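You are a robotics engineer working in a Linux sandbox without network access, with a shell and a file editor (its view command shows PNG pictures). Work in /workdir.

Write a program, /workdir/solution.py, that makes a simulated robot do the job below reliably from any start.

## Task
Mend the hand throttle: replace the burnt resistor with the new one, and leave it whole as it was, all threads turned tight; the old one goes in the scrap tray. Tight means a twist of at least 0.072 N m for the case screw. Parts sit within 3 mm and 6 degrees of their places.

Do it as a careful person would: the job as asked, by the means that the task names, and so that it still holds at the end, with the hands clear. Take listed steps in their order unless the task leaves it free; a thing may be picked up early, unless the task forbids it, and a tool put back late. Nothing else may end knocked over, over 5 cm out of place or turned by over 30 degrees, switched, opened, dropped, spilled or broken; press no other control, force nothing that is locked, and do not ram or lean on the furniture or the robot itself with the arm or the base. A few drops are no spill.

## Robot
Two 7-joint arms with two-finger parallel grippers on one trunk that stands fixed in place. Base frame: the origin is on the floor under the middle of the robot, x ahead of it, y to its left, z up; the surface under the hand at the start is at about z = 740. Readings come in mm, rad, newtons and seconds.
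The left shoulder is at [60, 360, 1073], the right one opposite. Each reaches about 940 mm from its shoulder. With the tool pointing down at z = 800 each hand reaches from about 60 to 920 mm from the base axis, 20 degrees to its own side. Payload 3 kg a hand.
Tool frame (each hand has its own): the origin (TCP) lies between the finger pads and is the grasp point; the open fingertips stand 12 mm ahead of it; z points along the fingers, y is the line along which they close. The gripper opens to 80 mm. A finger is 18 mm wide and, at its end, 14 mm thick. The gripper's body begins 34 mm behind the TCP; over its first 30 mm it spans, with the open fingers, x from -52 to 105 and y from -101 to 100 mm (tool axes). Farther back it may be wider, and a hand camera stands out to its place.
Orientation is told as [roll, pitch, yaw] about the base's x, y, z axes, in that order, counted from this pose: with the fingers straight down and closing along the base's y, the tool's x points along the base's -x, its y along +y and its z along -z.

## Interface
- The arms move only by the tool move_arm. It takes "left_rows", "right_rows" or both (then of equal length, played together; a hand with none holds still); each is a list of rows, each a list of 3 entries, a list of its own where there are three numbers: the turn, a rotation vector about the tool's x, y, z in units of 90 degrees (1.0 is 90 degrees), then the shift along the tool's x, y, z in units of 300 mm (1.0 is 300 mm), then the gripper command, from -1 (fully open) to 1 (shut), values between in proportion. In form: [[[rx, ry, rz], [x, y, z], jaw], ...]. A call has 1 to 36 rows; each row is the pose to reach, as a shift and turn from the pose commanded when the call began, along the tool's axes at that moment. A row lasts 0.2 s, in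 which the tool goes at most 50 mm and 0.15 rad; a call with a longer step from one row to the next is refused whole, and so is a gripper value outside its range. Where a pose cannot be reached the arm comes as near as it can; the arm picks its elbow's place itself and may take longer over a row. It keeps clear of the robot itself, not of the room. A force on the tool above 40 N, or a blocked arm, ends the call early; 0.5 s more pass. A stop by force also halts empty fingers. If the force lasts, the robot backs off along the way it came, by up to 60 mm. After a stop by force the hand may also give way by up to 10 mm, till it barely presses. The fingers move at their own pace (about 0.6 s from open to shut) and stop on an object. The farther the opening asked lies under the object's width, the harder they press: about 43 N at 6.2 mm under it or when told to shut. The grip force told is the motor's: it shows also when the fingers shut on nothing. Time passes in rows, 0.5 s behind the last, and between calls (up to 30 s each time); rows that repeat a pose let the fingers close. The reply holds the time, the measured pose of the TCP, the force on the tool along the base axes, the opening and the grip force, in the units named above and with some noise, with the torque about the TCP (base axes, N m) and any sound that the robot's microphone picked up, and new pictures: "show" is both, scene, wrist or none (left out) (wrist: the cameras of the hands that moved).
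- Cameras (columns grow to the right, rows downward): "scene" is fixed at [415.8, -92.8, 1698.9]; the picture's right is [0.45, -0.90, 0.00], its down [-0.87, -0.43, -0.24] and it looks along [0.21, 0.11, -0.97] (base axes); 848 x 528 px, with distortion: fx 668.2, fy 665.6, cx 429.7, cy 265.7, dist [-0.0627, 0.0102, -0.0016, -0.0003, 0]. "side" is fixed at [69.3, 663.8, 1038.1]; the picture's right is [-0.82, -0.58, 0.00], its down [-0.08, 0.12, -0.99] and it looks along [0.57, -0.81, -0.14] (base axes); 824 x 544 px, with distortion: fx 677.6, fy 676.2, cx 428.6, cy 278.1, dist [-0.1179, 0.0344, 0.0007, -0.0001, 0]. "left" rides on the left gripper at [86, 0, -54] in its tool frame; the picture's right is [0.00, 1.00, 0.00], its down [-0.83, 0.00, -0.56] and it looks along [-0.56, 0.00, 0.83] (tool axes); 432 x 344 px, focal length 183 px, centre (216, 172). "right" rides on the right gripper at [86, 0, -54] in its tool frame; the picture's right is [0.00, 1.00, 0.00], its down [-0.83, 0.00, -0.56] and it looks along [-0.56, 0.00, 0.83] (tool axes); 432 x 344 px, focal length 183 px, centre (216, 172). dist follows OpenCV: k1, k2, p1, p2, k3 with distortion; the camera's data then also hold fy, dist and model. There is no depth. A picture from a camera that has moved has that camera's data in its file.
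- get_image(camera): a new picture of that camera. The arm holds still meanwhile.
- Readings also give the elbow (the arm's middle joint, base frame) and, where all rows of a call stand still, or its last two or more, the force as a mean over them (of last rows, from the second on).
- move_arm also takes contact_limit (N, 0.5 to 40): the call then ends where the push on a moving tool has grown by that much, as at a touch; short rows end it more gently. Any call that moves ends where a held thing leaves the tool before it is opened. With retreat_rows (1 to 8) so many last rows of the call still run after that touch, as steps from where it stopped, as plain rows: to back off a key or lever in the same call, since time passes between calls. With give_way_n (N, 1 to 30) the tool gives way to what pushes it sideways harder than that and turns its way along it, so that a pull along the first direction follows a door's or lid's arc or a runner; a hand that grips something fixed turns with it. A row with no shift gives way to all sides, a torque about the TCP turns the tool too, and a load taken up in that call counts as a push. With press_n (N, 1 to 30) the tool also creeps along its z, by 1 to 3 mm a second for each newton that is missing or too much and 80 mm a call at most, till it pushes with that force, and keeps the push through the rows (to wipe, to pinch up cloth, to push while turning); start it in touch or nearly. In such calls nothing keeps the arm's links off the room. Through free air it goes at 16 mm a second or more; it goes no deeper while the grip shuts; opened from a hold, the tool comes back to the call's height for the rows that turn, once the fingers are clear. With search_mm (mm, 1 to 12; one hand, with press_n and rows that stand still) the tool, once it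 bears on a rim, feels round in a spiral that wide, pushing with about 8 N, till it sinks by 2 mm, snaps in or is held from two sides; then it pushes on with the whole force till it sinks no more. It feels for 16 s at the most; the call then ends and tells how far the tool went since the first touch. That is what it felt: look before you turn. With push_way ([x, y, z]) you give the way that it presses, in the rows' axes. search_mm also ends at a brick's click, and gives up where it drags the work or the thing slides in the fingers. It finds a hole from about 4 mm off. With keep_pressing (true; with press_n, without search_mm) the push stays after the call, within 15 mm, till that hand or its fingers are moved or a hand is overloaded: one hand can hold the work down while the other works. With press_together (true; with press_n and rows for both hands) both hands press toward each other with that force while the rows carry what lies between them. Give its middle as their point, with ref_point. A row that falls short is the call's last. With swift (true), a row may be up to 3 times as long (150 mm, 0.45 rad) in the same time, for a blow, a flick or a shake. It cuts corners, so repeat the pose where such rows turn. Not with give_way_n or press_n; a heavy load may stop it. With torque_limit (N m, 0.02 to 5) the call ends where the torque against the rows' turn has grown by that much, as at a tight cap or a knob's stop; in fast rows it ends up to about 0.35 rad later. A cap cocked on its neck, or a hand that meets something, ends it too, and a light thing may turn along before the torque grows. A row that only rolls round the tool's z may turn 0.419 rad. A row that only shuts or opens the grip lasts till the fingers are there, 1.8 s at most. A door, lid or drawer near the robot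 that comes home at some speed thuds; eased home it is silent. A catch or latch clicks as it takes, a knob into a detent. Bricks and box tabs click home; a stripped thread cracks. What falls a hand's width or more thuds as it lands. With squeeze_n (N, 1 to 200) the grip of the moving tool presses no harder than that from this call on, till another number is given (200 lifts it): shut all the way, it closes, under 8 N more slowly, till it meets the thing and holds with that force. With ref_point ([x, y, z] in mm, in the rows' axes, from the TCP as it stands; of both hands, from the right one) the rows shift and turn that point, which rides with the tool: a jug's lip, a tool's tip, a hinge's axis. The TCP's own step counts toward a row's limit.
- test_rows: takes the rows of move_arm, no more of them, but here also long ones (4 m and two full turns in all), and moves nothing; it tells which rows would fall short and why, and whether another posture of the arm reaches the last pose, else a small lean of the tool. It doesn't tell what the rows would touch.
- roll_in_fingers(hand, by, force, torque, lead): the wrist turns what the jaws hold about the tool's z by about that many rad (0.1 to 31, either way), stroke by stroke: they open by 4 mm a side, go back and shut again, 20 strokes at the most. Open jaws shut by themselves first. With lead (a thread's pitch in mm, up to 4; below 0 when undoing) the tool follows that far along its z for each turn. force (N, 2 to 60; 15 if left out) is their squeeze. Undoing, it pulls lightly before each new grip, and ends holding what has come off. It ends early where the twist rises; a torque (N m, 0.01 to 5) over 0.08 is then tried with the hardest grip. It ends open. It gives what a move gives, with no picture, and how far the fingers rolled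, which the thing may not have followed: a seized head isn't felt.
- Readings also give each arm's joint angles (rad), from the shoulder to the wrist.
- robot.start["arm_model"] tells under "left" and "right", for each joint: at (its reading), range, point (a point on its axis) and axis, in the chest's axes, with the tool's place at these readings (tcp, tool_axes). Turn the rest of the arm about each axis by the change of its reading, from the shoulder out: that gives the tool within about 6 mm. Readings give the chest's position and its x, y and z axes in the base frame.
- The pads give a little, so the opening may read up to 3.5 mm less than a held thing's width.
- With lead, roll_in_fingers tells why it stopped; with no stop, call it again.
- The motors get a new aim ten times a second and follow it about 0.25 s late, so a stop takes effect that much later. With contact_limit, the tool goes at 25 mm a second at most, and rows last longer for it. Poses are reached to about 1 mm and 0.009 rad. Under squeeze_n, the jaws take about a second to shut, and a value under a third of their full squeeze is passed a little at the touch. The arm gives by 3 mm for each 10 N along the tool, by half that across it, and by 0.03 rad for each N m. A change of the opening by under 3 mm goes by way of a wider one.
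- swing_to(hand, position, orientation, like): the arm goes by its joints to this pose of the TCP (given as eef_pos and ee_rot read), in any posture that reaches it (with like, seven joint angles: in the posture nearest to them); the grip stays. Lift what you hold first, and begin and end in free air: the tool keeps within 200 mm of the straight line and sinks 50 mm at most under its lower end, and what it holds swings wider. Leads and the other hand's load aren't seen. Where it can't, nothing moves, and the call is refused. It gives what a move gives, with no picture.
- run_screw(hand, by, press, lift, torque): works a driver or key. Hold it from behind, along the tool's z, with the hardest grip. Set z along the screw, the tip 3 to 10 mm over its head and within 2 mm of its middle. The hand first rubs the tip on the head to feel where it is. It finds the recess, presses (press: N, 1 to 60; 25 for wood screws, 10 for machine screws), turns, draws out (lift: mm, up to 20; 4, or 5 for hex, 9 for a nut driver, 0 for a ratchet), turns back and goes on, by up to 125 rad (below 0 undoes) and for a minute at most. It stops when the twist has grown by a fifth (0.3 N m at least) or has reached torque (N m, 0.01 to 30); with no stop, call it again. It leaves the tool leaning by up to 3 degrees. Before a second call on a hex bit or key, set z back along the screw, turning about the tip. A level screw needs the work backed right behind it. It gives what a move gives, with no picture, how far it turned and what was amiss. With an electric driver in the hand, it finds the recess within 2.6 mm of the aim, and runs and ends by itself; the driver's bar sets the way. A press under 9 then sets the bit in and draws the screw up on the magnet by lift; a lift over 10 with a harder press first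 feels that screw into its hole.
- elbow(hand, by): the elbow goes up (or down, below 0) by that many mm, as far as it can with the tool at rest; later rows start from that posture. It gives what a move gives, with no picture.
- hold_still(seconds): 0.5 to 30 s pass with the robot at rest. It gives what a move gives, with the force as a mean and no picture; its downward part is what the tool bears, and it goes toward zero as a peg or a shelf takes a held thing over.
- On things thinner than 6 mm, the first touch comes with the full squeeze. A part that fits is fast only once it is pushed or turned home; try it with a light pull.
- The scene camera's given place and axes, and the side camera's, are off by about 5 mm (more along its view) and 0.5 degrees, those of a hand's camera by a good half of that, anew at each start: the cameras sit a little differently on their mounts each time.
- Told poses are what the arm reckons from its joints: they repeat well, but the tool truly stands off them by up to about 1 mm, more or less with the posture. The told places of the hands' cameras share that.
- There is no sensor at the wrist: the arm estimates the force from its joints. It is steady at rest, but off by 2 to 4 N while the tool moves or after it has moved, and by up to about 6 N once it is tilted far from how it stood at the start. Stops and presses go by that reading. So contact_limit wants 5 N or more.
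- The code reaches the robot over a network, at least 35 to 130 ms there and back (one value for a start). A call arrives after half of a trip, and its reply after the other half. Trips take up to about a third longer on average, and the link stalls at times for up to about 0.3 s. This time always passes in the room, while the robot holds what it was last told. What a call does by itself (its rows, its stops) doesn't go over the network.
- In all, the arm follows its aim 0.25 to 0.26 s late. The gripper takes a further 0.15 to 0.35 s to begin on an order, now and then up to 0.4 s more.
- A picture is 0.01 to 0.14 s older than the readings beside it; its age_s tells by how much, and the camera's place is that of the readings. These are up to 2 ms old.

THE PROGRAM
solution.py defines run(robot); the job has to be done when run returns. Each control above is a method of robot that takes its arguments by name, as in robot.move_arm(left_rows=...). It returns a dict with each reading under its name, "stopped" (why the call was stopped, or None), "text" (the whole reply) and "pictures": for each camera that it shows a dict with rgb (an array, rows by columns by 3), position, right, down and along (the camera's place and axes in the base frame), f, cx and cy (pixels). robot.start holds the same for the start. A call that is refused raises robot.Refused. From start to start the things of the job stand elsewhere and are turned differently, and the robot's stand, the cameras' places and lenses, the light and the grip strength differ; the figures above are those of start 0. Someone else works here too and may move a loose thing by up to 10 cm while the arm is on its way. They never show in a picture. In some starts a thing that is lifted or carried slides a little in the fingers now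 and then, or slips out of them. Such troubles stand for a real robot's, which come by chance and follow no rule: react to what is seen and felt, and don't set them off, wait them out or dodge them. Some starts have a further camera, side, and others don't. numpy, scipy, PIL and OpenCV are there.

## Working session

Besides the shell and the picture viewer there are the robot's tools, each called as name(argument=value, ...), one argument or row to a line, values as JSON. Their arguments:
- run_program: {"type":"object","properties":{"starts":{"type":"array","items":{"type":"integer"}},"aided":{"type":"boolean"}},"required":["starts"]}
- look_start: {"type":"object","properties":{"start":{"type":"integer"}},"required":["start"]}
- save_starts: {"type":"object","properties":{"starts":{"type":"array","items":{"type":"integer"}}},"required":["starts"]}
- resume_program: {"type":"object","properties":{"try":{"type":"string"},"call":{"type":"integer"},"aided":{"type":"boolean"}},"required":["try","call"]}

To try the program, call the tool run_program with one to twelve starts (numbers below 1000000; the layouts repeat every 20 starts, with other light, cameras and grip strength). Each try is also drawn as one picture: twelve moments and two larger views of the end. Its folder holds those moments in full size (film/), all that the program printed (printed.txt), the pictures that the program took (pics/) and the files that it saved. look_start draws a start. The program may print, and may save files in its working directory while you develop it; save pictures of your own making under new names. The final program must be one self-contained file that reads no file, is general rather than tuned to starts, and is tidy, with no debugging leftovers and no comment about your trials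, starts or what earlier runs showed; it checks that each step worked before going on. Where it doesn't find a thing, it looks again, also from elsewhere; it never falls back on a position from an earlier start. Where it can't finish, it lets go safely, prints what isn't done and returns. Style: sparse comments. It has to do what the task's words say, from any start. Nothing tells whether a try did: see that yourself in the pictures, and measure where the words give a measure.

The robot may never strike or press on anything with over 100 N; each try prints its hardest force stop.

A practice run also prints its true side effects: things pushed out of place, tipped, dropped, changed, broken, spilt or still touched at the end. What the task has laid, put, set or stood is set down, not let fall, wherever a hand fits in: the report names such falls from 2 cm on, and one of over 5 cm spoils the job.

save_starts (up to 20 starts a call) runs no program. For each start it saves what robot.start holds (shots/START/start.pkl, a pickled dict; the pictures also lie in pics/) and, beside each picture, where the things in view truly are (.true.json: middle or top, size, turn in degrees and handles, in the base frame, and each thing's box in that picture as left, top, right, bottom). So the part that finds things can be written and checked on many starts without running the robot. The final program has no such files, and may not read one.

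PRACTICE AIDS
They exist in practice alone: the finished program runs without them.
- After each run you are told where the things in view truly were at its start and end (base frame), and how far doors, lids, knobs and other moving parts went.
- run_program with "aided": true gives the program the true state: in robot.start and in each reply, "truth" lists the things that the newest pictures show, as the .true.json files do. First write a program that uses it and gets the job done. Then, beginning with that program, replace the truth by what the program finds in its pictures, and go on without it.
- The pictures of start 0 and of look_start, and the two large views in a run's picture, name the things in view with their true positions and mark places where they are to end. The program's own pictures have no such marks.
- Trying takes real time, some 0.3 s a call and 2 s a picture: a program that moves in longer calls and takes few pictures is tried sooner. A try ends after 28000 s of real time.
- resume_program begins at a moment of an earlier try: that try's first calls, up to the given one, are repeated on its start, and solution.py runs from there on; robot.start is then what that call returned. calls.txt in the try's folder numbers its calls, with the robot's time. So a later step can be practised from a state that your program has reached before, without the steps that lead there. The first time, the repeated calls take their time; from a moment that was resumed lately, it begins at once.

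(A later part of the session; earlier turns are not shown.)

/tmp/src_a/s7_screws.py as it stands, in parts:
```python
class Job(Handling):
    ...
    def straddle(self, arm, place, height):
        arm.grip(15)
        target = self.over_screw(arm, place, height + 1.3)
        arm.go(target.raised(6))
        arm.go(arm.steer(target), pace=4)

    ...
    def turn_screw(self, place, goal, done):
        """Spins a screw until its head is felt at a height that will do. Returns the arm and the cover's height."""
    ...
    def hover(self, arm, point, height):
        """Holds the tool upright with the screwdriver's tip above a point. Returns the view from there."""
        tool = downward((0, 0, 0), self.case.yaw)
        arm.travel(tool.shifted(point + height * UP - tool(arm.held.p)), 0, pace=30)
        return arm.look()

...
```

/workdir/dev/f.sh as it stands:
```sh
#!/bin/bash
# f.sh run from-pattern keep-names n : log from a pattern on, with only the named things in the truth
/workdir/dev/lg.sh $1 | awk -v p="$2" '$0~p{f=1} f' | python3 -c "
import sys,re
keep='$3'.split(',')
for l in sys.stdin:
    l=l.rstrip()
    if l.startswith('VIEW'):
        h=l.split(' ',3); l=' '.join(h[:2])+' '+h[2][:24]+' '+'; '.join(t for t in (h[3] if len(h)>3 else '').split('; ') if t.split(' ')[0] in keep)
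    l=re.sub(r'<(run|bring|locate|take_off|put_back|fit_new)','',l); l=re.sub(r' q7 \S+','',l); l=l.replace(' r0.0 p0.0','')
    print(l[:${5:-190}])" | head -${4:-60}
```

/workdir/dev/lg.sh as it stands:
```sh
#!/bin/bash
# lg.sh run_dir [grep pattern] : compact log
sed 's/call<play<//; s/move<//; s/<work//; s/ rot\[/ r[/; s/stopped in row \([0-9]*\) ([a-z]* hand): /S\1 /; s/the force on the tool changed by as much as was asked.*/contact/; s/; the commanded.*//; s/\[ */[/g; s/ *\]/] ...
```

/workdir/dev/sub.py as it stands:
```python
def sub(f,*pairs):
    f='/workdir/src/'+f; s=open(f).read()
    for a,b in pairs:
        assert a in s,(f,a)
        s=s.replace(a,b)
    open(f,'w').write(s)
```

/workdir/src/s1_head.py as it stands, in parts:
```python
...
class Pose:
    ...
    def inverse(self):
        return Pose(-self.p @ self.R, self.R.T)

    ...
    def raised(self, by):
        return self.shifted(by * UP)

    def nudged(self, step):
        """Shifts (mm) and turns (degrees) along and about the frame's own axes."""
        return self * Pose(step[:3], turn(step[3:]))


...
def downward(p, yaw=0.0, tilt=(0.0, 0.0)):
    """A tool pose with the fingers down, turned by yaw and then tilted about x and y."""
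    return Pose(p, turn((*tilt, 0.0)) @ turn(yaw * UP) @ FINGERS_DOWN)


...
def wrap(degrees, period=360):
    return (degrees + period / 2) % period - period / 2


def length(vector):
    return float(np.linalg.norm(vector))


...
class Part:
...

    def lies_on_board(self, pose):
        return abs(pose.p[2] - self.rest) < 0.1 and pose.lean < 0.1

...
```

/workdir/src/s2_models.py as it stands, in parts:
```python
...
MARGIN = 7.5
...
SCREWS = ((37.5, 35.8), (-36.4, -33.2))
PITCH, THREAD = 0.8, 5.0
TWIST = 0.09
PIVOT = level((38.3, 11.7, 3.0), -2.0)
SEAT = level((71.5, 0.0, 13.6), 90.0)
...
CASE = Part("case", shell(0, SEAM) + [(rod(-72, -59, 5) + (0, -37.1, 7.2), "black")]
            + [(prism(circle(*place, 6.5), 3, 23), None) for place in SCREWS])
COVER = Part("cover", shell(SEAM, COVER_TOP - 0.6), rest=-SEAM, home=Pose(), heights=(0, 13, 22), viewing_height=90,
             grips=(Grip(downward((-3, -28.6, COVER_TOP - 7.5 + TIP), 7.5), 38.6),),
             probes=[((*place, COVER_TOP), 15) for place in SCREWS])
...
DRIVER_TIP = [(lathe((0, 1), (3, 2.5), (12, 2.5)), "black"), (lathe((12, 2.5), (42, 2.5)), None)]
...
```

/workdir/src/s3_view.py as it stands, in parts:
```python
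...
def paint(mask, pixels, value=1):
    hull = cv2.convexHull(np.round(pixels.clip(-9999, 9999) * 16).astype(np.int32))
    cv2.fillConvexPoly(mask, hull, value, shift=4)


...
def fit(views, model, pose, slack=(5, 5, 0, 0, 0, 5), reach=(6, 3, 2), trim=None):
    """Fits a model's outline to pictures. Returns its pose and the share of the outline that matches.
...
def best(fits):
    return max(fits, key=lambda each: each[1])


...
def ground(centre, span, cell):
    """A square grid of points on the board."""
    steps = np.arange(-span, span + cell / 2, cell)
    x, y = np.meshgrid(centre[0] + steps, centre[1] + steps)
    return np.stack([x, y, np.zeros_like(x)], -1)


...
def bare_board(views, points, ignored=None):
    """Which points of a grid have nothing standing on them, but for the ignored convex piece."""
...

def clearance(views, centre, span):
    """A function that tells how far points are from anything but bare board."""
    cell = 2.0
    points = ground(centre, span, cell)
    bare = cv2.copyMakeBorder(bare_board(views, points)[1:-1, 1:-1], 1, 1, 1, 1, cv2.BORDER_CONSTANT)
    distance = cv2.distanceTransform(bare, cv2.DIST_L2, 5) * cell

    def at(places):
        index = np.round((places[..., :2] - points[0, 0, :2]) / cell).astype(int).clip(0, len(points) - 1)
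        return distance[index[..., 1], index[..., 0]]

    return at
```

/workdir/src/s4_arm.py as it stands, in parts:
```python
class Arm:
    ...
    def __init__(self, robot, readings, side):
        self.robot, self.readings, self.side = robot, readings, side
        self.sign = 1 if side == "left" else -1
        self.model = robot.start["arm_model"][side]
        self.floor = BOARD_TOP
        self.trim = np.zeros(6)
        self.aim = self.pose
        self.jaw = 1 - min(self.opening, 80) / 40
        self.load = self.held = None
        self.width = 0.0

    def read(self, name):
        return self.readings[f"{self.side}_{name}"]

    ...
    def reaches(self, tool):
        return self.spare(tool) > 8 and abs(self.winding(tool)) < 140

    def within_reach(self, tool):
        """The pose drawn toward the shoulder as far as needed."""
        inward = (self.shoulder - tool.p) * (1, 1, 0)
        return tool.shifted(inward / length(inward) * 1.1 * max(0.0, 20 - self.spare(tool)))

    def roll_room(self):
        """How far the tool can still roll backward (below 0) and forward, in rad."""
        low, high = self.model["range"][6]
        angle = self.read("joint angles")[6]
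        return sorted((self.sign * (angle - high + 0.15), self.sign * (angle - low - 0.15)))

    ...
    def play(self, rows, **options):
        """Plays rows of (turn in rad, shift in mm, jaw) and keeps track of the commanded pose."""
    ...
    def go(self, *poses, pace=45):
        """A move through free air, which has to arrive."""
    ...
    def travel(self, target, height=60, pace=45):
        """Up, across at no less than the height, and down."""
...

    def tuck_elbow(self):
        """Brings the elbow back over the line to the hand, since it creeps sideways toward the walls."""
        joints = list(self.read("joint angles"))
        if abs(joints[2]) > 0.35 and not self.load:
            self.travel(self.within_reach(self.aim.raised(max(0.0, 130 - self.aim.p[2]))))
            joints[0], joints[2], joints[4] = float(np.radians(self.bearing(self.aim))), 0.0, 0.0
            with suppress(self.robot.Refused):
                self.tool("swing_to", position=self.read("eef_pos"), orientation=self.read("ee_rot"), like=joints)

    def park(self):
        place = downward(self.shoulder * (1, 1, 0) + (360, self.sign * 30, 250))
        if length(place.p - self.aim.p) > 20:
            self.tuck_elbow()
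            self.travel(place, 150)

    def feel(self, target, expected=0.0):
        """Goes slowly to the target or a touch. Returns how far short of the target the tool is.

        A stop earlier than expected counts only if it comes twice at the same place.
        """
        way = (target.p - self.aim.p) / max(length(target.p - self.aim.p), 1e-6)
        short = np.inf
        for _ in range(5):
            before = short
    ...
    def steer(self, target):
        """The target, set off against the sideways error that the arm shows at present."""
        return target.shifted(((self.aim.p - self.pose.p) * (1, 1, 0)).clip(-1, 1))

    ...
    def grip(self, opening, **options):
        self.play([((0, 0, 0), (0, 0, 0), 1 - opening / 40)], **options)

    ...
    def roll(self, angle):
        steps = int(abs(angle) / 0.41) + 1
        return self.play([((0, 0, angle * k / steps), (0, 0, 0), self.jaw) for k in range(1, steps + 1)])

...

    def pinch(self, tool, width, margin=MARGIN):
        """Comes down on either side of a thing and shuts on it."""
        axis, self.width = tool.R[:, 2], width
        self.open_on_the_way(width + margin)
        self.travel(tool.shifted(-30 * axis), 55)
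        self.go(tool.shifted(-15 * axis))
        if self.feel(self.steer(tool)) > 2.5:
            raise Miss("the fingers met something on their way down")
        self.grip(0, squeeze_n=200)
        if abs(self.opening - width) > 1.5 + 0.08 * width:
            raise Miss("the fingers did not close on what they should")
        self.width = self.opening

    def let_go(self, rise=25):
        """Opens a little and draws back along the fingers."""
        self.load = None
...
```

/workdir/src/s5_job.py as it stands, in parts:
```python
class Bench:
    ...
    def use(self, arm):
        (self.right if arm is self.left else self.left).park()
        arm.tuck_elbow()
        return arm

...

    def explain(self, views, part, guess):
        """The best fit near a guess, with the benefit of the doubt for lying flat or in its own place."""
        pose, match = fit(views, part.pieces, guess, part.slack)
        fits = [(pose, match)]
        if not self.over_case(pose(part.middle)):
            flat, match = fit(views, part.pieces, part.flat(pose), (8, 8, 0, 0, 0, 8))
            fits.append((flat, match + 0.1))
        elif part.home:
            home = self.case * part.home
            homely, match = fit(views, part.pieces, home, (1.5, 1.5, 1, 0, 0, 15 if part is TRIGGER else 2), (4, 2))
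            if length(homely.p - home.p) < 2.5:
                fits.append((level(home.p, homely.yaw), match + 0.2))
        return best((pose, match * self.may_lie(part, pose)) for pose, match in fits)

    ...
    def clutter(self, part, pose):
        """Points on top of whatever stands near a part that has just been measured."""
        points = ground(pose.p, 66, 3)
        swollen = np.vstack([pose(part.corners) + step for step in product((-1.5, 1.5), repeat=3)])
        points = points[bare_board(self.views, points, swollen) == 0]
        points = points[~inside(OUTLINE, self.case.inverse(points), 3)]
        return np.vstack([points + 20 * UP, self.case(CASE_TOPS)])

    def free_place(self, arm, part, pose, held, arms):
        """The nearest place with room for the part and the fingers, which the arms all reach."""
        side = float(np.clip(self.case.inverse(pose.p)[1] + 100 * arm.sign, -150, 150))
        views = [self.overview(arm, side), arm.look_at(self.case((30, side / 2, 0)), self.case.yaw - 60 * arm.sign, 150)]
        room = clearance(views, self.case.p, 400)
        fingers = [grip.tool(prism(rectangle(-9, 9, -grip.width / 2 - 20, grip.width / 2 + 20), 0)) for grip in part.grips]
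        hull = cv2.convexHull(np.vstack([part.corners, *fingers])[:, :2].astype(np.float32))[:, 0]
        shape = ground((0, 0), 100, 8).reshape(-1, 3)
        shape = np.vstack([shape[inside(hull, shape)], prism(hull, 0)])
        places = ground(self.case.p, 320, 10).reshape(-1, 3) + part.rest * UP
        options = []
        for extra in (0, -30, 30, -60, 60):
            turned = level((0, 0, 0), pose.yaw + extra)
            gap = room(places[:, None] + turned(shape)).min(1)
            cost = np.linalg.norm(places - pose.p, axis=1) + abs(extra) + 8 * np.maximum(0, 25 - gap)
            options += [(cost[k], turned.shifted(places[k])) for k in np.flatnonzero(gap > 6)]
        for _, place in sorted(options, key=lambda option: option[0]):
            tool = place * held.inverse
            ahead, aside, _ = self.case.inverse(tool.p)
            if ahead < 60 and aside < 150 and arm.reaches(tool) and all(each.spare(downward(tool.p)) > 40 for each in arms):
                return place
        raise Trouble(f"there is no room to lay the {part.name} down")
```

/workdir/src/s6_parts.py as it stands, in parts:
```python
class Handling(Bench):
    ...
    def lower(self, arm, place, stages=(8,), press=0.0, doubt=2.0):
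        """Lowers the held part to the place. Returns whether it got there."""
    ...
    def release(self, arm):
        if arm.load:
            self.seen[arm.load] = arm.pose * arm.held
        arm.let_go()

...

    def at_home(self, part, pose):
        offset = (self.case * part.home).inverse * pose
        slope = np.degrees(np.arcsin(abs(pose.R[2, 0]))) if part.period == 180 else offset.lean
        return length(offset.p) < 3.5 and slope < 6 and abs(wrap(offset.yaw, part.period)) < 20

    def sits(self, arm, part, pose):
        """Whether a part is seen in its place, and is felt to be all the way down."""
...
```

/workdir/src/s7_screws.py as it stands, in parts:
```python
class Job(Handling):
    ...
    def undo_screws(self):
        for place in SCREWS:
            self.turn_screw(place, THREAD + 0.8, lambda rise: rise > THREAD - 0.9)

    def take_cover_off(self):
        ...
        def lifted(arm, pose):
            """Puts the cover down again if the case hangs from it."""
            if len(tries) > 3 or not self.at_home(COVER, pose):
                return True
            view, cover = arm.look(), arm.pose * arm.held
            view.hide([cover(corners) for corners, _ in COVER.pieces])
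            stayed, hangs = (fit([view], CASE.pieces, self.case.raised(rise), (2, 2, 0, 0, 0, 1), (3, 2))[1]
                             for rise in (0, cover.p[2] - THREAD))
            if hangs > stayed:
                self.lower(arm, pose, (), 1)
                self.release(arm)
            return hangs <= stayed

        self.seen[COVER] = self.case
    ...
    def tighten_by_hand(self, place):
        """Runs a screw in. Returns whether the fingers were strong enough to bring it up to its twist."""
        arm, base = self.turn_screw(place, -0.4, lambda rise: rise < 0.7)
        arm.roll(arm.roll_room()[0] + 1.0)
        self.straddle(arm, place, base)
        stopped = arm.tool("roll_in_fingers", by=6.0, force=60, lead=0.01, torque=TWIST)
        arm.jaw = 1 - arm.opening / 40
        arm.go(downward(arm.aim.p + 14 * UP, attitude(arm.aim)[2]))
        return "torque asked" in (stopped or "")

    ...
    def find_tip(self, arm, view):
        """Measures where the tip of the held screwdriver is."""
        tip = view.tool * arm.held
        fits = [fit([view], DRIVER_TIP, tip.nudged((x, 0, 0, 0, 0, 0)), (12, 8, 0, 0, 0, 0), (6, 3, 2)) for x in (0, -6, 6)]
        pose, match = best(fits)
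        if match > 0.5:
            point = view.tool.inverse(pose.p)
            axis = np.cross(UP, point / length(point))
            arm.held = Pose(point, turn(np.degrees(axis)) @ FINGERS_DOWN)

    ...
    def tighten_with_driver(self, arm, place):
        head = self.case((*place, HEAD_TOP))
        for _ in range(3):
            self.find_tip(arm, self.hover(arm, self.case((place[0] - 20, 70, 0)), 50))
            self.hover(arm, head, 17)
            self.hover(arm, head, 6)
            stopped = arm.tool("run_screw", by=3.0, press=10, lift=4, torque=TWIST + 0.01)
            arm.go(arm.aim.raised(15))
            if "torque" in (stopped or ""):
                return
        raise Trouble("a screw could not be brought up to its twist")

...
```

```bash
cd /workdir; cp -r src /tmp/src_021
python3 - <<'E'
exec(open('/workdir/dev/sub.py').read())
sub('s2_models.py',
 ("TWIST = 0.09\n","TWIST = 0.10\nFIRM_GRIP = 28.0\n"))
sub('s1_head.py',
 ('''    def lies_on_board(self, pose):''','''    def swollen(self, pose):
        return np.vstack([pose(self.corners) + step for step in product((-1.5, 1.5), repeat=3)])

    def lies_on_board(self, pose):'''))
sub('s3_view.py',
 ('''def clearance(views, centre, span):
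    """A function that tells how far points are from anything but bare board."""
    cell = 2.0
    points = ground(centre, span, cell)
    bare = cv2.copyMakeBorder(bare_board(views, points)[1:-1, 1:-1], 1, 1, 1, 1, cv2.BORDER_CONSTANT)
''','''def clearance(views, taken, span, ignored):
    """A function that tells how far points are from the taken patch and from anything else but bare board."""
    cell = 2.0
    points = ground(taken.mean(0), span, cell)
    bare = cv2.copyMakeBorder(bare_board(views, points, ignored)[1:-1, 1:-1], 1, 1, 1, 1, cv2.BORDER_CONSTANT)
    paint(bare, (taken - points[0, 0])[:, :2] / cell, 0)
'''))
sub('s4_arm.py',
 ('''        self.width = 0.0
''','''        self.width = self.strength = 0.0
'''),
 ('''    def tuck_elbow(self):
        """Brings the elbow back over the line to the hand, since it creeps sideways toward the walls."""
        joints = list(self.read("joint angles"))
        if abs(joints[2]) > 0.35 and not self.load:
            self.travel(self.within_reach(self.aim.raised(max(0.0, 130 - self.aim.p[2]))))
            joints[0], joints[2], joints[4] = float(np.radians(self.bearing(self.aim))), 0.0, 0.0
            with suppress(self.robot.Refused):
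                self.tool("swing_to", position=self.read("eef_pos"), orientation=self.read("ee_rot"), like=joints)

    def park(self):
        place = downward(self.shoulder * (1, 1, 0) + (360, self.sign * 30, 250))
        if length(place.p - self.aim.p) > 20:
            self.tuck_elbow()
            self.travel(place, 150)
''','''    def park(self):
        """Takes the hand out of the way, and there brings back the elbow, which creeps sideways in work."""
        place = downward(self.shoulder * (1, 1, 0) + (360, self.sign * 30, 250))
        if length(place.p - self.aim.p) < 20:
            return
        self.travel(place, 150)
        joints = list(self.read("joint angles"))
        if abs(joints[2]) > 0.1 and length(place.p - self.pose.p) < 20 and not self.load:
            bearing = float(np.radians(self.bearing(place)))
            joints[6] += bearing - joints[0] - joints[2]
            joints[0], joints[2], joints[4] = bearing, 0.0, 0.0
            with suppress(self.robot.Refused):
                self.tool("swing_to", position=self.read("eef_pos"), orientation=self.read("ee_rot"), like=joints)
'''),
 ('''    def pinch(self, tool, width, margin=MARGIN):''','''    def rock(self):
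        """Shuts on a screw head and draws it up a little while rolling it forth and further back."""
        steps = (0, 0, 1, 2, 3, *range(2, -7, -1))
        lifts = (0, *np.linspace(1.5, 2.5, len(steps) - 1))
        self.play([((0, 0, 0.41 * step), (0, 0, -lift), 1) for step, lift in zip(steps, lifts)], squeeze_n=200)

    def pinch(self, tool, width, margin=MARGIN):'''),
 ('''        self.width = self.opening

''','''        self.width = self.opening
        self.strength = max(self.strength, self.read("grip_force"))

'''))
sub('s5_job.py',
 ('''        arm.tuck_elbow()
''','''        if abs(arm.read("joint angles")[2]) > 0.4:
            arm.park()
'''),
 ('''    def explain(self, views, part, guess):''','''    def at_home(self, part, pose):
        offset = (self.case * part.home).inverse * pose
        slope = np.degrees(np.arcsin(abs(pose.R[2, 0]))) if part.period == 180 else offset.lean
        return length(offset.p) < 3.5 and slope < 6 and abs(wrap(offset.yaw, part.period)) < 20

    def explain(self, views, part, guess):'''),
 ('''        swollen = np.vstack([pose(part.corners) + step for step in product((-1.5, 1.5), repeat=3)])
        points = points[bare_board(self.views, points, swollen) == 0]
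''','''        points = points[bare_board(self.views, points, part.swollen(pose)) == 0]
'''),
 ('''        room = clearance(views, self.case.p, 400)
''','''        room = clearance(views, self.case(CASE.corners), 400, None if self.at_home(part, pose) else part.swollen(pose))
'''),
 ('''        for _, place in sorted(options, key=lambda option: option[0]):
            tool = place * held.inverse
            ahead, aside, _ = self.case.inverse(tool.p)
            if ahead < 60 and aside < 150 and arm.reaches(tool) and all(each.spare(downward(tool.p)) > 40 for each in arms):
                return place
''','''        options.sort(key=lambda option: option[0])
        for (spare, leeway), (_, place) in product(((40, 0), (10, 15)), options):
            tool = place * held.inverse
            ahead, aside, _ = self.case.inverse(tool.p) - leeway
            if ahead < 60 and aside < 150 and arm.reaches(tool) and all(each.spare(downward(tool.p)) > spare for each in arms):
                return place
'''))
sub('s6_parts.py',
 ('''    def at_home(self, part, pose):
        offset = (self.case * part.home).inverse * pose
        slope = np.degrees(np.arcsin(abs(pose.R[2, 0]))) if part.period == 180 else offset.lean
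        return length(offset.p) < 3.5 and slope < 6 and abs(wrap(offset.yaw, part.period)) < 20

''',''))
sub('s7_screws.py',
 ('''        for place in SCREWS:
            self.turn_screw(place, THREAD + 0.8, lambda rise: rise > THREAD - 0.9)
''','''        """Runs the screws out and rocks them free of their last thread. They stay in the cover."""
        for place in SCREWS:
            arm, base = self.turn_screw(place, THREAD + 0.8, lambda rise: rise > THREAD - 0.9)
            arm.roll(arm.roll_room()[1] - 1.5)
            self.straddle(arm, place, base + THREAD - 0.3)
            arm.rock()
            arm.grip(15)
            arm.go(arm.aim.raised(10))
'''),
 ('''            if len(tries) > 3 or not self.at_home(COVER, pose):''','''            if not self.at_home(COVER, pose):'''),
 ('''            if hangs > stayed:
                self.lower(arm, pose, (), 1)
                self.release(arm)
            return hangs <= stayed
''','''            if hangs < stayed + 0.1:
                return True
            self.lower(arm, pose, (), 1)
            self.release(arm)
            return False
'''),
 ('''        arm.roll(arm.roll_room()[0] + 1.0)
        self.straddle(arm, place, base)
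''','''        if arm.strength < FIRM_GRIP:
            return False
        arm.roll(arm.roll_room()[0] + 1.0)
        self.straddle(arm, place, base)
'''),
 ('''        fits = [fit([view], DRIVER_TIP, tip.nudged((x, 0, 0, 0, 0, 0)), (12, 8, 0, 0, 0, 0), (6, 3, 2)) for x in (0, -6, 6)]
        pose, match = best(fits)
''','''        pose, match = best(fit([view], DRIVER_TIP, tip.nudged((x, y, 0, 0, 0, 0)), (12, 8, 0, 0, 0, 0), (6, 3, 2))
                           for x, y in product((0, -6, 6), repeat=2))
'''),
 ('''            self.hover(arm, head, 6)
            stopped = arm.tool("run_screw", by=3.0, press=10, lift=4, torque=TWIST + 0.01)
            arm.go(arm.aim.raised(15))
            if "torque" in (stopped or ""):
''','''            if arm.feel(arm.steer(arm.aim.raised(-11))) > 2:
                arm.go(arm.aim.raised(5))
            stopped = arm.tool("run_screw", by=7.0, press=10, lift=4, torque=TWIST + 0.01)
            arm.go(arm.aim.raised(15))
            if "twist" in (stopped or ""):
'''))
E
dev/build.sh; dev/f.sh 021_start1 'find_driver' screwdriver,screw 75 230 | grep -v "FIT find_tip"
```

```text
1418 solution.py
VIEW 397 look_at<overview<find_dr screw [628, 60, 771] y-33; screw [551, -6, 771] y-25; screwdriver [607, 321, 794] y34 t88
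 SPOT find_driver<tighten_screws screwdriver [([604.0, 319.0], 0, 0.66)]
#398 816.9 l go<travel p[602.9 294.2 150.2] r[0.2 -0.1 -91.9] F[0.7 0.6 0.1] op79.8 gf0 q3 0.17
VIEW 399 look_at<find_driver<tigh screw [628, 60, 771] y-33; screw [551, -6, 771] y-25; screwdriver [607, 321, 794] y34 t88
#400 819.9 l go<travel p[629.4 317.7 150.2] r[0.1 -0.2 -1.9] F[-0.1 -0.4 -1.4] op79.8 gf0 q3 -0.06
VIEW 401 look_at<find_driver<tigh screw [628, 60, 771] y-33; screw [551, -6, 771] y-25; screwdriver [607, 321, 794] y34 t88
 FIT find_driver<tighten_screws [] [399, 401] [605.15 319.29 74.] r-0.9 p1.8 y-0.01 m0.63 delta [1.49 -0. 0.] r-0.9 p1.8 y-0.01
 = find_driver [602.87 318.08 0.05] r-0.9 p1.8 y-0.01 t=820 #401
#402 821.6 l go<travel p[604.2 319.5 119.5] r[0.2 -0.1 -2.] F[2.2 -1.4 -0.1] op59.7 gf0 q3 -0.05
#403 822.6 l go<travel p[605. 318.6 104.6] r[0.1 -0.1 -2.] F[-0.7 -0.3 1.] op59.7 gf0 q3 -0.05
#404 823.3 l go<pinch p[604.8 319.6 89.8] r[0.1 -0.2 -2.] F[0.9 0.2 1.4] op59.7 gf0 q3 -0.05
#405 825.3 l feel<pinch p[604.8 319.2 74.2] r[0.1 -0.1 -2.] F[-1.3 0.3 0.9] op59.7 gf0 q3 -0.05
 = feel 0.02 t=825 #405
#406 827.0 l grip<pinch<tighten_screws p[605.8 319.4 74.5] r[0. 0.1 -2.] F[2. -2.2 1.5] op31.9 gf24 q3 -0.04
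 = pinch t=827 #406
#407 829.4 l go<tighten_screws p[605.6 319. 134.5] r[0. 0.1 -2.] F[2.1 -0.4 -0.7] op31.6 gf24 q3 -0.05
VIEW 408 tighten_screws screw [628, 60, 771] y-33; screw [551, -6, 771] y-25; screwdriver [607, 321, 854] y35 t88
 = find_tip t=829 #408
#409 831.9 l go<travel p[603.4 100.2 125.1] r[-0.2 0. -2.] F[0.2 0.5 -1.6] op31.6 gf24 q3 0.05
VIEW 410 hover<tighten_with_drive screw [628, 60, 771] y-33; screw [551, -6, 771] y-25; screwdriver [605, 102, 844] y33 t88
 = find_tip t=832 #410
#411 833.0 l go<travel p[621.9 66.3 124.6] r[-0.1 0.1 -2.] F[1.5 -1.6 -3.1] op31.6 gf24 q3 0.06
VIEW 412 hover<tighten_with_drive screw [628, 60, 771] y-33; screw [551, -6, 771] y-25; screwdriver [624, 68, 844] y35 t88
#413 834.1 l go<travel p[621.6 66.8 113.8] r[-0.2 0. -2.] F[1.4 -0.4 0.4] op31.6 gf24 q3 0.05
VIEW 414 hover<tighten_with_drive screw [628, 60, 771] y-33; screw [551, -6, 771] y-25; screwdriver [623, 69, 833] y34 t88
#415 854.2 l call<tool<tighten_with_driver<tighten_screws p[626.9 61.1 104.7] r[3.6 2.4 -54.9] F[0.3 -0.1 -0.2] op31.6 gf24 q3 0.18 ['turned: 0.0', 'stopped: the twist has grown']
#416 855.0 l go<tighten_with_driver p[626.4 61.2 118.6] r[3.6 2.5 -54.9] F[-0.2 0.5 1.7] op31.6 gf23 q3 0.18
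#417 857.2 l go<travel p[602.2 100.7 124.9] r[0.2 -0.2 -2.] F[1. 0. -0.5] op31.6 gf23 q3 0.06
VIEW 418 hover<tighten_with_drive screw [627, 61, 771] y-44; screw [552, -7, 771] y-24; screwdriver [604, 103, 844] y51 t87
 = find_tip t=857 #418
#419 858.3 l go<travel p[622.8 64.7 124.7] r[0.3 -0.2 -2.1] F[1. -1.2 0.] op31.6 gf23 q3 0.07
VIEW 420 hover<tighten_with_drive screw [627, 61, 771] y-44; screw [552, -7, 771] y-24; screwdriver [625, 67, 844] y52 t87
#421 859.4 l go<travel p[622.8 64.5 113.7] r[0.1 0. -1.8] F[1.5 -0.7 -0.2] op31.6 gf23 q3 0.07
VIEW 422 hover<tighten_with_drive screw [627, 61, 771] y-44; screw [552, -7, 771] y-24; screwdriver [625, 67, 833] y53 t87
#423 873.6 l call<tool<tighten_with_driver<tighten_screws p[626.3 58.9 104.6] r[4.2 2.7 -64.9] F[-0.8 -1.8 0.1] op31.3 gf23 q3 0.21 ['turned: 0.0', 'stopped: the twist has grown']
#424 874.4 l go<tighten_with_driver p[625.8 59.3 119.5] r[4.2 2.8 -64.9] F[0.6 -1.2 -2.5] op31.3 gf23 q3 0.22
#425 876.7 l go<travel p[604. 99.6 124.4] r[0.3 0.1 -2.] F[1.7 -1. -1.1] op31.3 gf22 q3 0.08
VIEW 426 hover<tighten_with_drive screw [627, 60, 771] y-52; screw [551, -7, 771] y-24; screwdriver [605, 103, 844] y68 t86
 = find_tip t=877 #426
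#427 877.9 l go<travel p[623.6 64.1 124.3] r[0. 0.1 -2.1] F[1.7 1.6 -0.5] op31.3 gf23 q3 0.08
VIEW 428 hover<tighten_with_drive screw [627, 60, 771] y-52; screw [551, -7, 771] y-24; screwdriver [625, 67, 844] y66 t86
#429 878.9 l go<travel p[623.3 64.2 113.9] r[0. 0. -2.1] F[-0.9 0. -1.6] op31.3 gf23 q3 0.08
VIEW 430 hover<tighten_with_drive screw [627, 60, 771] y-52; screw [551, -7, 771] y-24; screwdriver [625, 67, 833] y66 t86
#431 893.6 l call<tool<tighten_with_driver<tighten_screws p[627.9 57.8 104.7] r[3.4 3.4 -72.9] F[-0.6 0.6 1.2] op31.3 gf23 q3 0.25 ['turned: 0.0', 'stopped: the twist has grown']
#432 894.4 l go<tighten_with_driver p[627.4 58.1 118.5] r[3.3 3.4 -72.9] F[0. 0.4 -1.7] op31.3 gf23 q3 0.26
 TROUBLE tighten_with_driver a screw could not be brought up to its twist
#433 896.9 l go<travel p[598.5 323.2 134.9] r[0.3 0. -1.8] F[1.2 0.4 -0.3] op31.3 gf22 q3 0.03
VIEW 434 hover<return_driver<tigh screw [628, 60, 771] y-60; screw [552, -6, 771] y-24; screwdriver [600, 326, 854] y74 t86
 = find_tip t=897 #434
 FIT return_driver<tighten_screws [] [434] [608.49 314.22 0.] y0.00 m1.00 delta [5.09 -4.15 0.] y0.00
#435 897.9 l go<return_driver p[608. 314.4 118.3] r[3. 2.8 -1.6] F[2.5 0.2 -0.4] op31.3 gf23 q3 0.01
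#436 899.0 l feel<lower p[609. 314. 113.3] r[2.9 2.8 -1.7] F[1.3 0.2 -0.2] op31.3 gf23 q3 0.01
 = feel 0.17 t=899 #436
#437 900.8 l feel<lower p[608.2 314.4 100.4] r[2.9 2.4 -1.7] F[3.1 -1.3 0.6] op31.3 gf22 q3 0.01
 = feel 0.28 t=901 #437
#438 903.8 l feel<lower p[608.5 313.9 75.1] r[2.9 2.8 -1.7] F[0.7 -0.5 -0.1] op31.3 gf23 q3 0.01
 = feel -0.01 t=904 #438
 = lower True t=904 #438
#439 905.0 l grip<let_go<return_driver p[608.5 314. 74.8] r[2.9 2.8 -1.7] F[-0.6 0. 1.7] op51.3 gf0 q3 0.01
#440 906.6 l go<let_go p[610.3 312.1 119.4] r[2.9 2.8 -1.7] F[-0.5 -0.3 0.3] op51.3 gf0 q3 0.01
```

```bash
cd /workdir; python3 dev/ev.py $(cd runs; ls -d 021*); dev/f.sh 021_start0 '^#277 ' cover,trigger,case 60 200 | grep -v "FIT\|SPOT"
```

```text
start0 rdy@62 undo@248 pick-cove#116 COVOFF@295 settrg@305 pick-trig#153 TRGOUT@354 pick-burn#192 SCRAP@405 pick-new#217 NEW@461 pick-trig#250 BACK@510 pick-cove#283 lower-NO#288 !the cover did not go all the way down [#305 left the tool] !the cover slipped out of the fingers pick-cove#318 BACK@604 TIGHT@799 settrg@809
start1 rdy@60 undo@238 pick-cove#112 COVOFF@286 settrg@296 pick-trig#149 TRGOUT@344 !the fingers did not close on what they should pick-burn#205 SCRAP@417 pick-new#230 NEW@475 pick-trig#264 BACK@524 pick-cove#297 BACK@568 hand-NO hand-NO !a screw could not be brought up to its twist
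start10 rdy@63 undo@324 pick-cove#173 undo@480 pick-cove#270 undo@577 pick-cove#340 lower-NO#345 !the cover did not go all the way down see_case-NO#354 see_case-NO#356 see_case-NO#358 !the case was not found
start11 rdy@62 undo@245 pick-cove#112 COVOFF@297 settrg@307 pick-trig#149 TRGOUT@358 pick-burn#186 SCRAP@413 pick-new#218 NEW@477 pick-trig#251 BACK@527 pick-cove#284 BACK@574 TIGHT@772 settrg@782
start12 rdy@60 undo@245 pick-cove#115 COVOFF@290 settrg@299 pick-trig#152 slid#156 lower-NO#156 !the trigger did not go all the way down TRGOUT@351 pick-burn#193 SCRAP@404 weak-new 0.42#217 pick-new#234 pick-new#252 NEW@513 pick-trig#285 BACK@562 pick-cove#318 BACK@606 TIGHT@810 settrg@821
start13 rdy@61 undo@238 pick-cove#108 COVOFF@280 settrg@290 pick-trig#147 slid#149 TRGOUT@344 pick-burn#188 SCRAP@395 pick-new#212 NEW@453 pick-trig#246 slid#248 BACK@506 pick-cove#282 BACK@551 TIGHT@748 settrg@759
start14 rdy@64 undo@236 pick-cove#108 COVOFF@277 settrg@288 pick-trig#145 slid#147 TRGOUT@339 pick-burn#190 pick-burn#211 SCRAP@437 pick-new#240 NEW@497 pick-trig#274 BACK@547 pick-cove#307 BACK@591 TIGHT@784 settrg@794
start15 rdy@63 undo@237 pick-cove#113 COVOFF@285 settrg@296 pick-trig#150 TRGOUT@341 pick-burn#190 pick-burn#211 weak-burn0.58#222 SCRAP@438 pick-new#240 pick-new#258 NEW@529 pick-trig#292 BACK@577 pick-cove#325 BACK@621 TIGHT@867 settrg@878
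start16 rdy@64 undo@238 pick-cove#108 COVOFF@279 settrg@289 pick-trig#145 TRGOUT@337 pick-burn#187 pick-burn#204 SCRAP@425 pick-new#229 NEW@484 pick-trig#262 BACK@533 pick-cove#295 BACK@578 TIGHT@803 settrg@814
start18 [#2 out of reach] rdy@62 undo@233 pick-cove#108 [#110 left the tool] !the cover slipped out of the fingers !there is no room to lay the cover down
start7 rdy@60 undo@230 pick-cove#108 COVOFF@269 settrg@278 pick-trig#145 TRGOUT@327 pick-burn#184 SCRAP@376 pick-new#212 slid#214 lower-NO#221 lower-NO#227 lower-NO#234 pick-new#256 NEW@493 pick-trig#289 BACK@542 pick-cove#323 BACK@584 hand-NO !a screw could not be brought up to its twist
start8 rdy@61 undo@230 pick-cove#108 COVOFF@269 settrg@278 pick-trig#145 TRGOUT@325 pick-burn#187 see_tray-NO#199 pick-burn#208 SCRAP@416 pick-new#237 pick-new#256 NEW@505 pick-trig#289 BACK@554 pick-cove#322 BACK@596 hand-NO hand-NO !a screw could not be brought up to its twist
#277 517.8 l go<travel p[581.5 207.2 90.1] r[-0.1 -0.2 -10.3] F[1.9 0. 1.5] op79.8 gf0 q3 -0.05
VIEW 278 look_at<measure<b trigger [575, 90, 760] y-89; cover [566, 210, 754] y-89; case [549, 70, 757] y-90
 = measure cover [550.88 214.35 -13.] y0.67 m1.07 t=518 #278
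 = sits cover False t=518 #278
 = choose_grip cover [548.22 185.72 20.5] [0. -0. 8.] w39 t=518 #278
#279 519.6 l go<travel p[548.1 186. 50.6] r[0.1 -0.1 8.1] F[0.5 1.1 -0.5] op45.8 gf0 q3 -0.08
#280 520.4 l go<pinch p[548.4 185.9 36.] r[0.1 -0.1 8.1] F[1.6 0.7 0.1] op45.8 gf0 q3 -0.08
#281 522.4 l feel<pinch p[548. 185.4 20.6] r[0.1 -0.1 8.1] F[1. 0.5 -0.7] op45.8 gf0 q3 -0.09
 = feel -0.11 t=522 #281
#282 523.9 l grip<pinch<pick p[548. 185.4 20.6] r[0.1 -0.2 8.1] F[1.4 0.7 -0.2] op38.6 gf43 q3 -0.09
 = pinch t=524 #282
#283 525.5 l go<pick p[547.7 186. 51.6] r[0.1 -0.1 8.1] F[1.1 0.5 0.4] op38.6 gf43 q3 -0.10
 = pick cover t=526 #283
#284 527.1 l go<travel p[536.5 46.8 51.4] r[-0.2 -0.1 7.3] F[1. -0.2 -0.8] op38.6 gf43 q3 -0.07
VIEW 285 carry<set_down<put trigger [575, 90, 760] y-89; cover [555, 70, 785] y-90 t1; case [549, 70, 757] y-90
 = has_slid False t=527 #285
#286 528.2 l feel<lower p[536.1 45.9 48.6] r[-0.3 -0.1 7.3] F[1.6 0.4 -0.7] op38.6 gf43 q3 -0.07
 = feel 0.06 t=528 #286
#287 530.1 l feel<lower p[537.2 45.1 42.9] r[0.3 -0.1 7.3] F[2.5 -0.2 2.2] op38.6 gf43 q3 -0.08 ["S5 contact
#288 531.1 l feel<lower p[537.5 45.2 41.9] r[0.8 -0.4 7.5] F[0. 0.3 5.9] op38.6 gf43 q3 -0.09
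 = feel 2.28 t=531 #288
 = lower False t=531 #288
 TROUBLE set_down the cover did not go all the way down
#289 532.9 l go<travel p[547.7 185.3 51.1] r[-0.1 0. 8.1] F[0.7 1.3 -0.4] op38.6 gf43 q3 -0.09
VIEW 290 carry<set_down<recover<b trigger [575, 90, 760] y-89; cover [566, 209, 785] y-89; case [549, 70, 757] y-90
 = has_slid False t=533 #290
#291 537.2 l feel<lower p[549. 185.9 20.1] r[0. -0.1 8.2] F[1.8 -0.7 0.2] op38.6 gf43 q3 -0.08 ["S16 contact
 = feel 2.49 t=537 #291
#292 538.0 l lower<set_down p[549. 185.9 20.1] r[0. -0.1 8.2] F[2. -0.4 -0.1] op38.6 gf43 q3 -0.08
 = lower True t=538 #292
#293 539.4 l grip<let_go<release p[548.5 185.8 20.] r[0. -0.1 8.2] F[2. 0.1 -0.3] op45.6 gf0 q3 -0.08
#294 540.6 l go<let_go p[548.2 185.6 44.8] r[0. -0.1 8.2] F[0.7 -0.6 0.6] op45.6 gf0 q3 -0.09
 = set_down t=541 #294
 = recover t=541 #294
#295 542.0 l go<travel p[580.7 65.6 85.2] r[-0.1 0.3 -10.4] F[1.5 1.4 0.9] op79.7 gf0 q3 -0.01
VIEW 296 look_at<see_case<find_ca trigger [575, 90, 760] y-89; cover [567, 210, 754] y-89; case [549, 70, 757] y-90
 = see_case case True t=542 #296
#297 545.3 l go<travel p[564.1 195.3 90.1] r[0.1 -0.2 -100.3] F[1.6 0.4 -1.6] op79.7 gf0 q3 0.26
VIEW 298 look_at<measure<b trigger [575, 90, 760] y-89; cover [567, 210, 754] y-89; case [549, 70, 757] y-90
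#299 548.5 l go<travel p[582.7 206.9 90.6] r[-0.1 0. -9.9] F[1.5 0.5 -0.6] op79.7 gf0 q3 -0.02
VIEW 300 look_at<measure<b trigger [575, 90, 760] y-89; cover [567, 210, 754] y-89; case [549, 70, 757] y-90
 = measure cover [551.55 214.13 -13.] y0.62 m1.07 t=548 #300
 = sits cover False t=548 #300
 = choose_grip cover [548.86 185.5 20.5] [0. -0. 8.] w39 t=548 #300
#301 550.0 l go<travel p[548.9 185.6 51.2] r[0. 0. 8.4] F[0.9 -1.1 -0.4] op45.6 gf0 q3 -0.06
#302 550.8 l go<pinch p[548.7 185.8 35.1] r[0.1 0.1 8.3] F[1.9 -0.7 -0.1] op45.6 gf0 q3 -0.05
#303 552.8 l feel<pinch p[548.8 185.8 20.] r[0.1 0.1 8.3] F[1.1 -0.4 0.6] op45.6 gf0 q3 -0.05
 = feel -0.69 t=553 #303
#304 554.7 l grip<pinch<pick p[549.2 185.5 20.] r[0.1 0. 7.8] F[2. -0.3 0.2] op38.6 gf43 q3 -0.04
 = pinch t=555 #304
#305 556.8 l go<pick p[548.5 185.6 52.3] r[0. 0. 7.8] F[2.9 -0.2 -0.1] op0.0 gf33 q3 -0.05 ['S5 the held thing left the tool
 TROUBLE pick the cover slipped out of the fingers
#306 558.2 l grip<let_go<release p[548.5 185.6 52.3] r[0. -0.1 7.8] F[2.5 0.1 -0.2] op45.9 gf0 q3 -0.05Traceback (most recent call last):
  File "<string>", line 9, in <module>
    print(l[:200])
    ~~~~~^^^^^^^^^
BrokenPipeError: [Errno 32] Broken pipe
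```

```bash
cd /workdir; dev/f.sh 021_start7 '^#207 ' new,case 48 200 2>/dev/null | grep -v "SPOT" | grep -v "= feel"
```

```text
#207 400.2 l go<travel p[571.5 -49.7 69.9] r[-0.1 0.1 -173.7] F[-0.8 -0.3 0.2] op57.0 gf0 q3 0.64
#208 401.3 l go<travel p[570.4 -49.5 48.3] r[0.2 -0.1 170.5] F[-1.3 -0.1 0.9] op57.0 gf0 q3 0.66
#209 402.1 l go<pinch p[569.8 -49.4 32.2] r[-0.2 0.1 170.6] F[-0.4 -0.5 0.7] op57.0 gf0 q3 0.64
#210 404.0 l feel<pinch p[569.6 -49.5 17.2] r[-0.2 0.1 170.6] F[-1.8 -0.2 1.1] op57.0 gf0 q3 0.62
#211 405.7 l grip<pinch<pick p[569.5 -49.6 17.4] r[-0.2 0.1 170.6] F[-1.7 -0.3 0.8] op49.4 gf23 q3 0.62
 = pinch t=406 #211
#212 407.2 l go<pick p[569.7 -49.5 48.6] r[-0.2 0.1 170.6] F[-1.1 -0.1 -0.8] op49.4 gf23 q3 0.65
 = pick new resistor t=407 #212
#213 409.3 l go<travel p[712.3 77.3 47.5] r[0.1 0. -179.8] F[-0.6 -0.1 0.3] op49.4 gf23 q3 0.59
VIEW 214 carry<deliver<fit_ new [712, 77, 783] y-90 t1; case [650, 72, 757] y-90
 FIT has_slid<deliver [] [214] [712.89 77.3 48.2] r179.9 p-0.1 y-0.03 m0.56 delta [0.59 0. -0.7] r0.0 p0.1 y0.23
 FIT best<has_slid [] [214] [717.45 77.33 52.18] r179.8 p-1.7 y-0.14 m0.98 delta [5.15 0. -4.69] r-0.1 p1.7 y0.35
 FIT best<has_slid [] [214] [719.65 77.24 52.25] r179.7 p8.9 y-0.15 m0.98 delta [6.2 0.1 -6.18] r-0.1 p3.1 y0.33
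 FIT best<has_slid [] [214] [715.84 77.22 52.1] r179.7 p-12.0 y-0.06 m0.95 delta [4.42 0.1 -3.77] r-0.2 p0.0 y0.29
 = has_slid True t=409 #214
#215 410.5 l go<travel p[706.6 77.3 42.9] r[0.1 0. -179.7] F[-0.5 1.1 0.8] op49.4 gf23 q3 0.61
VIEW 216 carry<deliver<fit_ new [706, 77, 778] y-90 t1; case [650, 72, 757] y-90
#217 412.1 l feel<lower p[705.9 76.3 33.2] r[0.1 0. -179.8] F[-0.4 0.5 0.9] op49.4 gf23 q3 0.60
#218 413.3 l feel<lower p[706.2 76.4 33.1] r[0.1 0. -179.8] F[-0.4 0. 1.9] op49.4 gf23 q3 0.60 ["S3 contact
#219 414.6 l feel<lower p[707.1 76.3 32.4] r[0.1 0. -179.8] F[0.6 0. 2.] op49.4 gf23 q3 0.60 ["S4 contact
#220 415.9 l feel<lower p[707. 76. 31.9] r[0.1 0. -179.8] F[-0.1 0.3 1.2] op49.4 gf23 q3 0.60 ["S4 contact
#221 416.6 l lower<deliver p[706.1 76.5 32.2] r[0.1 0.1 -179.8] F[0.4 -0.3 2.3] op49.4 gf23 q3 0.60
 = lower False t=417 #221
#222 417.6 l go<travel p[706.7 78. 43.6] r[0.1 0. -179.8] F[-0.6 0.2 -0.5] op49.4 gf23 q3 0.61
VIEW 223 carry<deliver<fit_ new [706, 78, 779] y-90 t1; case [649, 71, 757] y-90
#224 419.2 l feel<lower p[706. 77.1 33.2] r[0.1 0. -179.8] F[-0.5 -0.1 0.4] op49.4 gf23 q3 0.60
#225 420.4 l feel<lower p[706.1 77.2 32.1] r[0.1 0. -179.8] F[-0.1 -0.2 0.5] op49.4 gf23 q3 0.60 ["S3 contact
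#226 421.8 l feel<lower p[706.8 77.3 31.8] r[0.2 0.1 -179.8] F[1.1 -1.9 0.5] op49.4 gf23 q3 0.60 ["S4 contact
#227 422.5 l lower<deliver p[706.8 77.4 31.8] r[0.2 0.1 -179.9] F[0.7 -2.5 2.1] op49.4 gf22 q3 0.60
 = lower False t=422 #227
#228 423.5 l go<travel p[706.4 75.5 42.6] r[0.1 0. -179.8] F[-0.9 0.1 0.5] op49.4 gf22 q3 0.61
VIEW 229 carry<deliver<fit_ new [706, 75, 778] y-90 t1; case [649, 71, 757] y-89
#230 425.3 l feel<lower p[706.1 75. 34.1] r[0.1 0. -179.8] F[-2.1 -0.2 1.1] op49.4 gf23 q3 0.60 ["S5 contact
#231 426.1 l feel<lower p[706.2 74.9 34.] r[0.2 0.1 -179.8] F[-2.6 0. 2.9] op49.4 gf23 q3 0.60
#232 427.3 l feel<lower p[706.8 74.9 33.9] r[0.2 0. -179.8] F[-2.1 0. 1.9] op49.4 gf23 q3 0.60 ["S4 contact
#233 428.6 l feel<lower p[706.4 74.6 33.4] r[0.3 0. -179.8] F[-1.8 -0.5 -0.1] op49.4 gf23 q3 0.60 ["S3 contact
#234 429.3 l lower<deliver p[706.5 74.4 33.5] r[-0.2 -0.2 -179.8] F[-1.5 -0.1 -0.2] op49.4 gf23 q3 0.60
 = lower False t=429 #234
#235 431.5 l go<travel p[563.9 -48.4 42.6] r[-0.2 8.6 170.9] F[-1.1 0.2 0.4] op49.4 gf23 q3 0.57
VIEW 236 carry<set_down<recover<b new [565, -49, 778] y-99 t9; case [649, 71, 757] y-90
 FIT has_slid<set_down [] [236] [563.02 -48.33 42.34] r-179.8 p-8.5 y-8.74 m1.00 delta [-0.91 0.07 0.12] r0.0 p-0.1 y-0.34
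```

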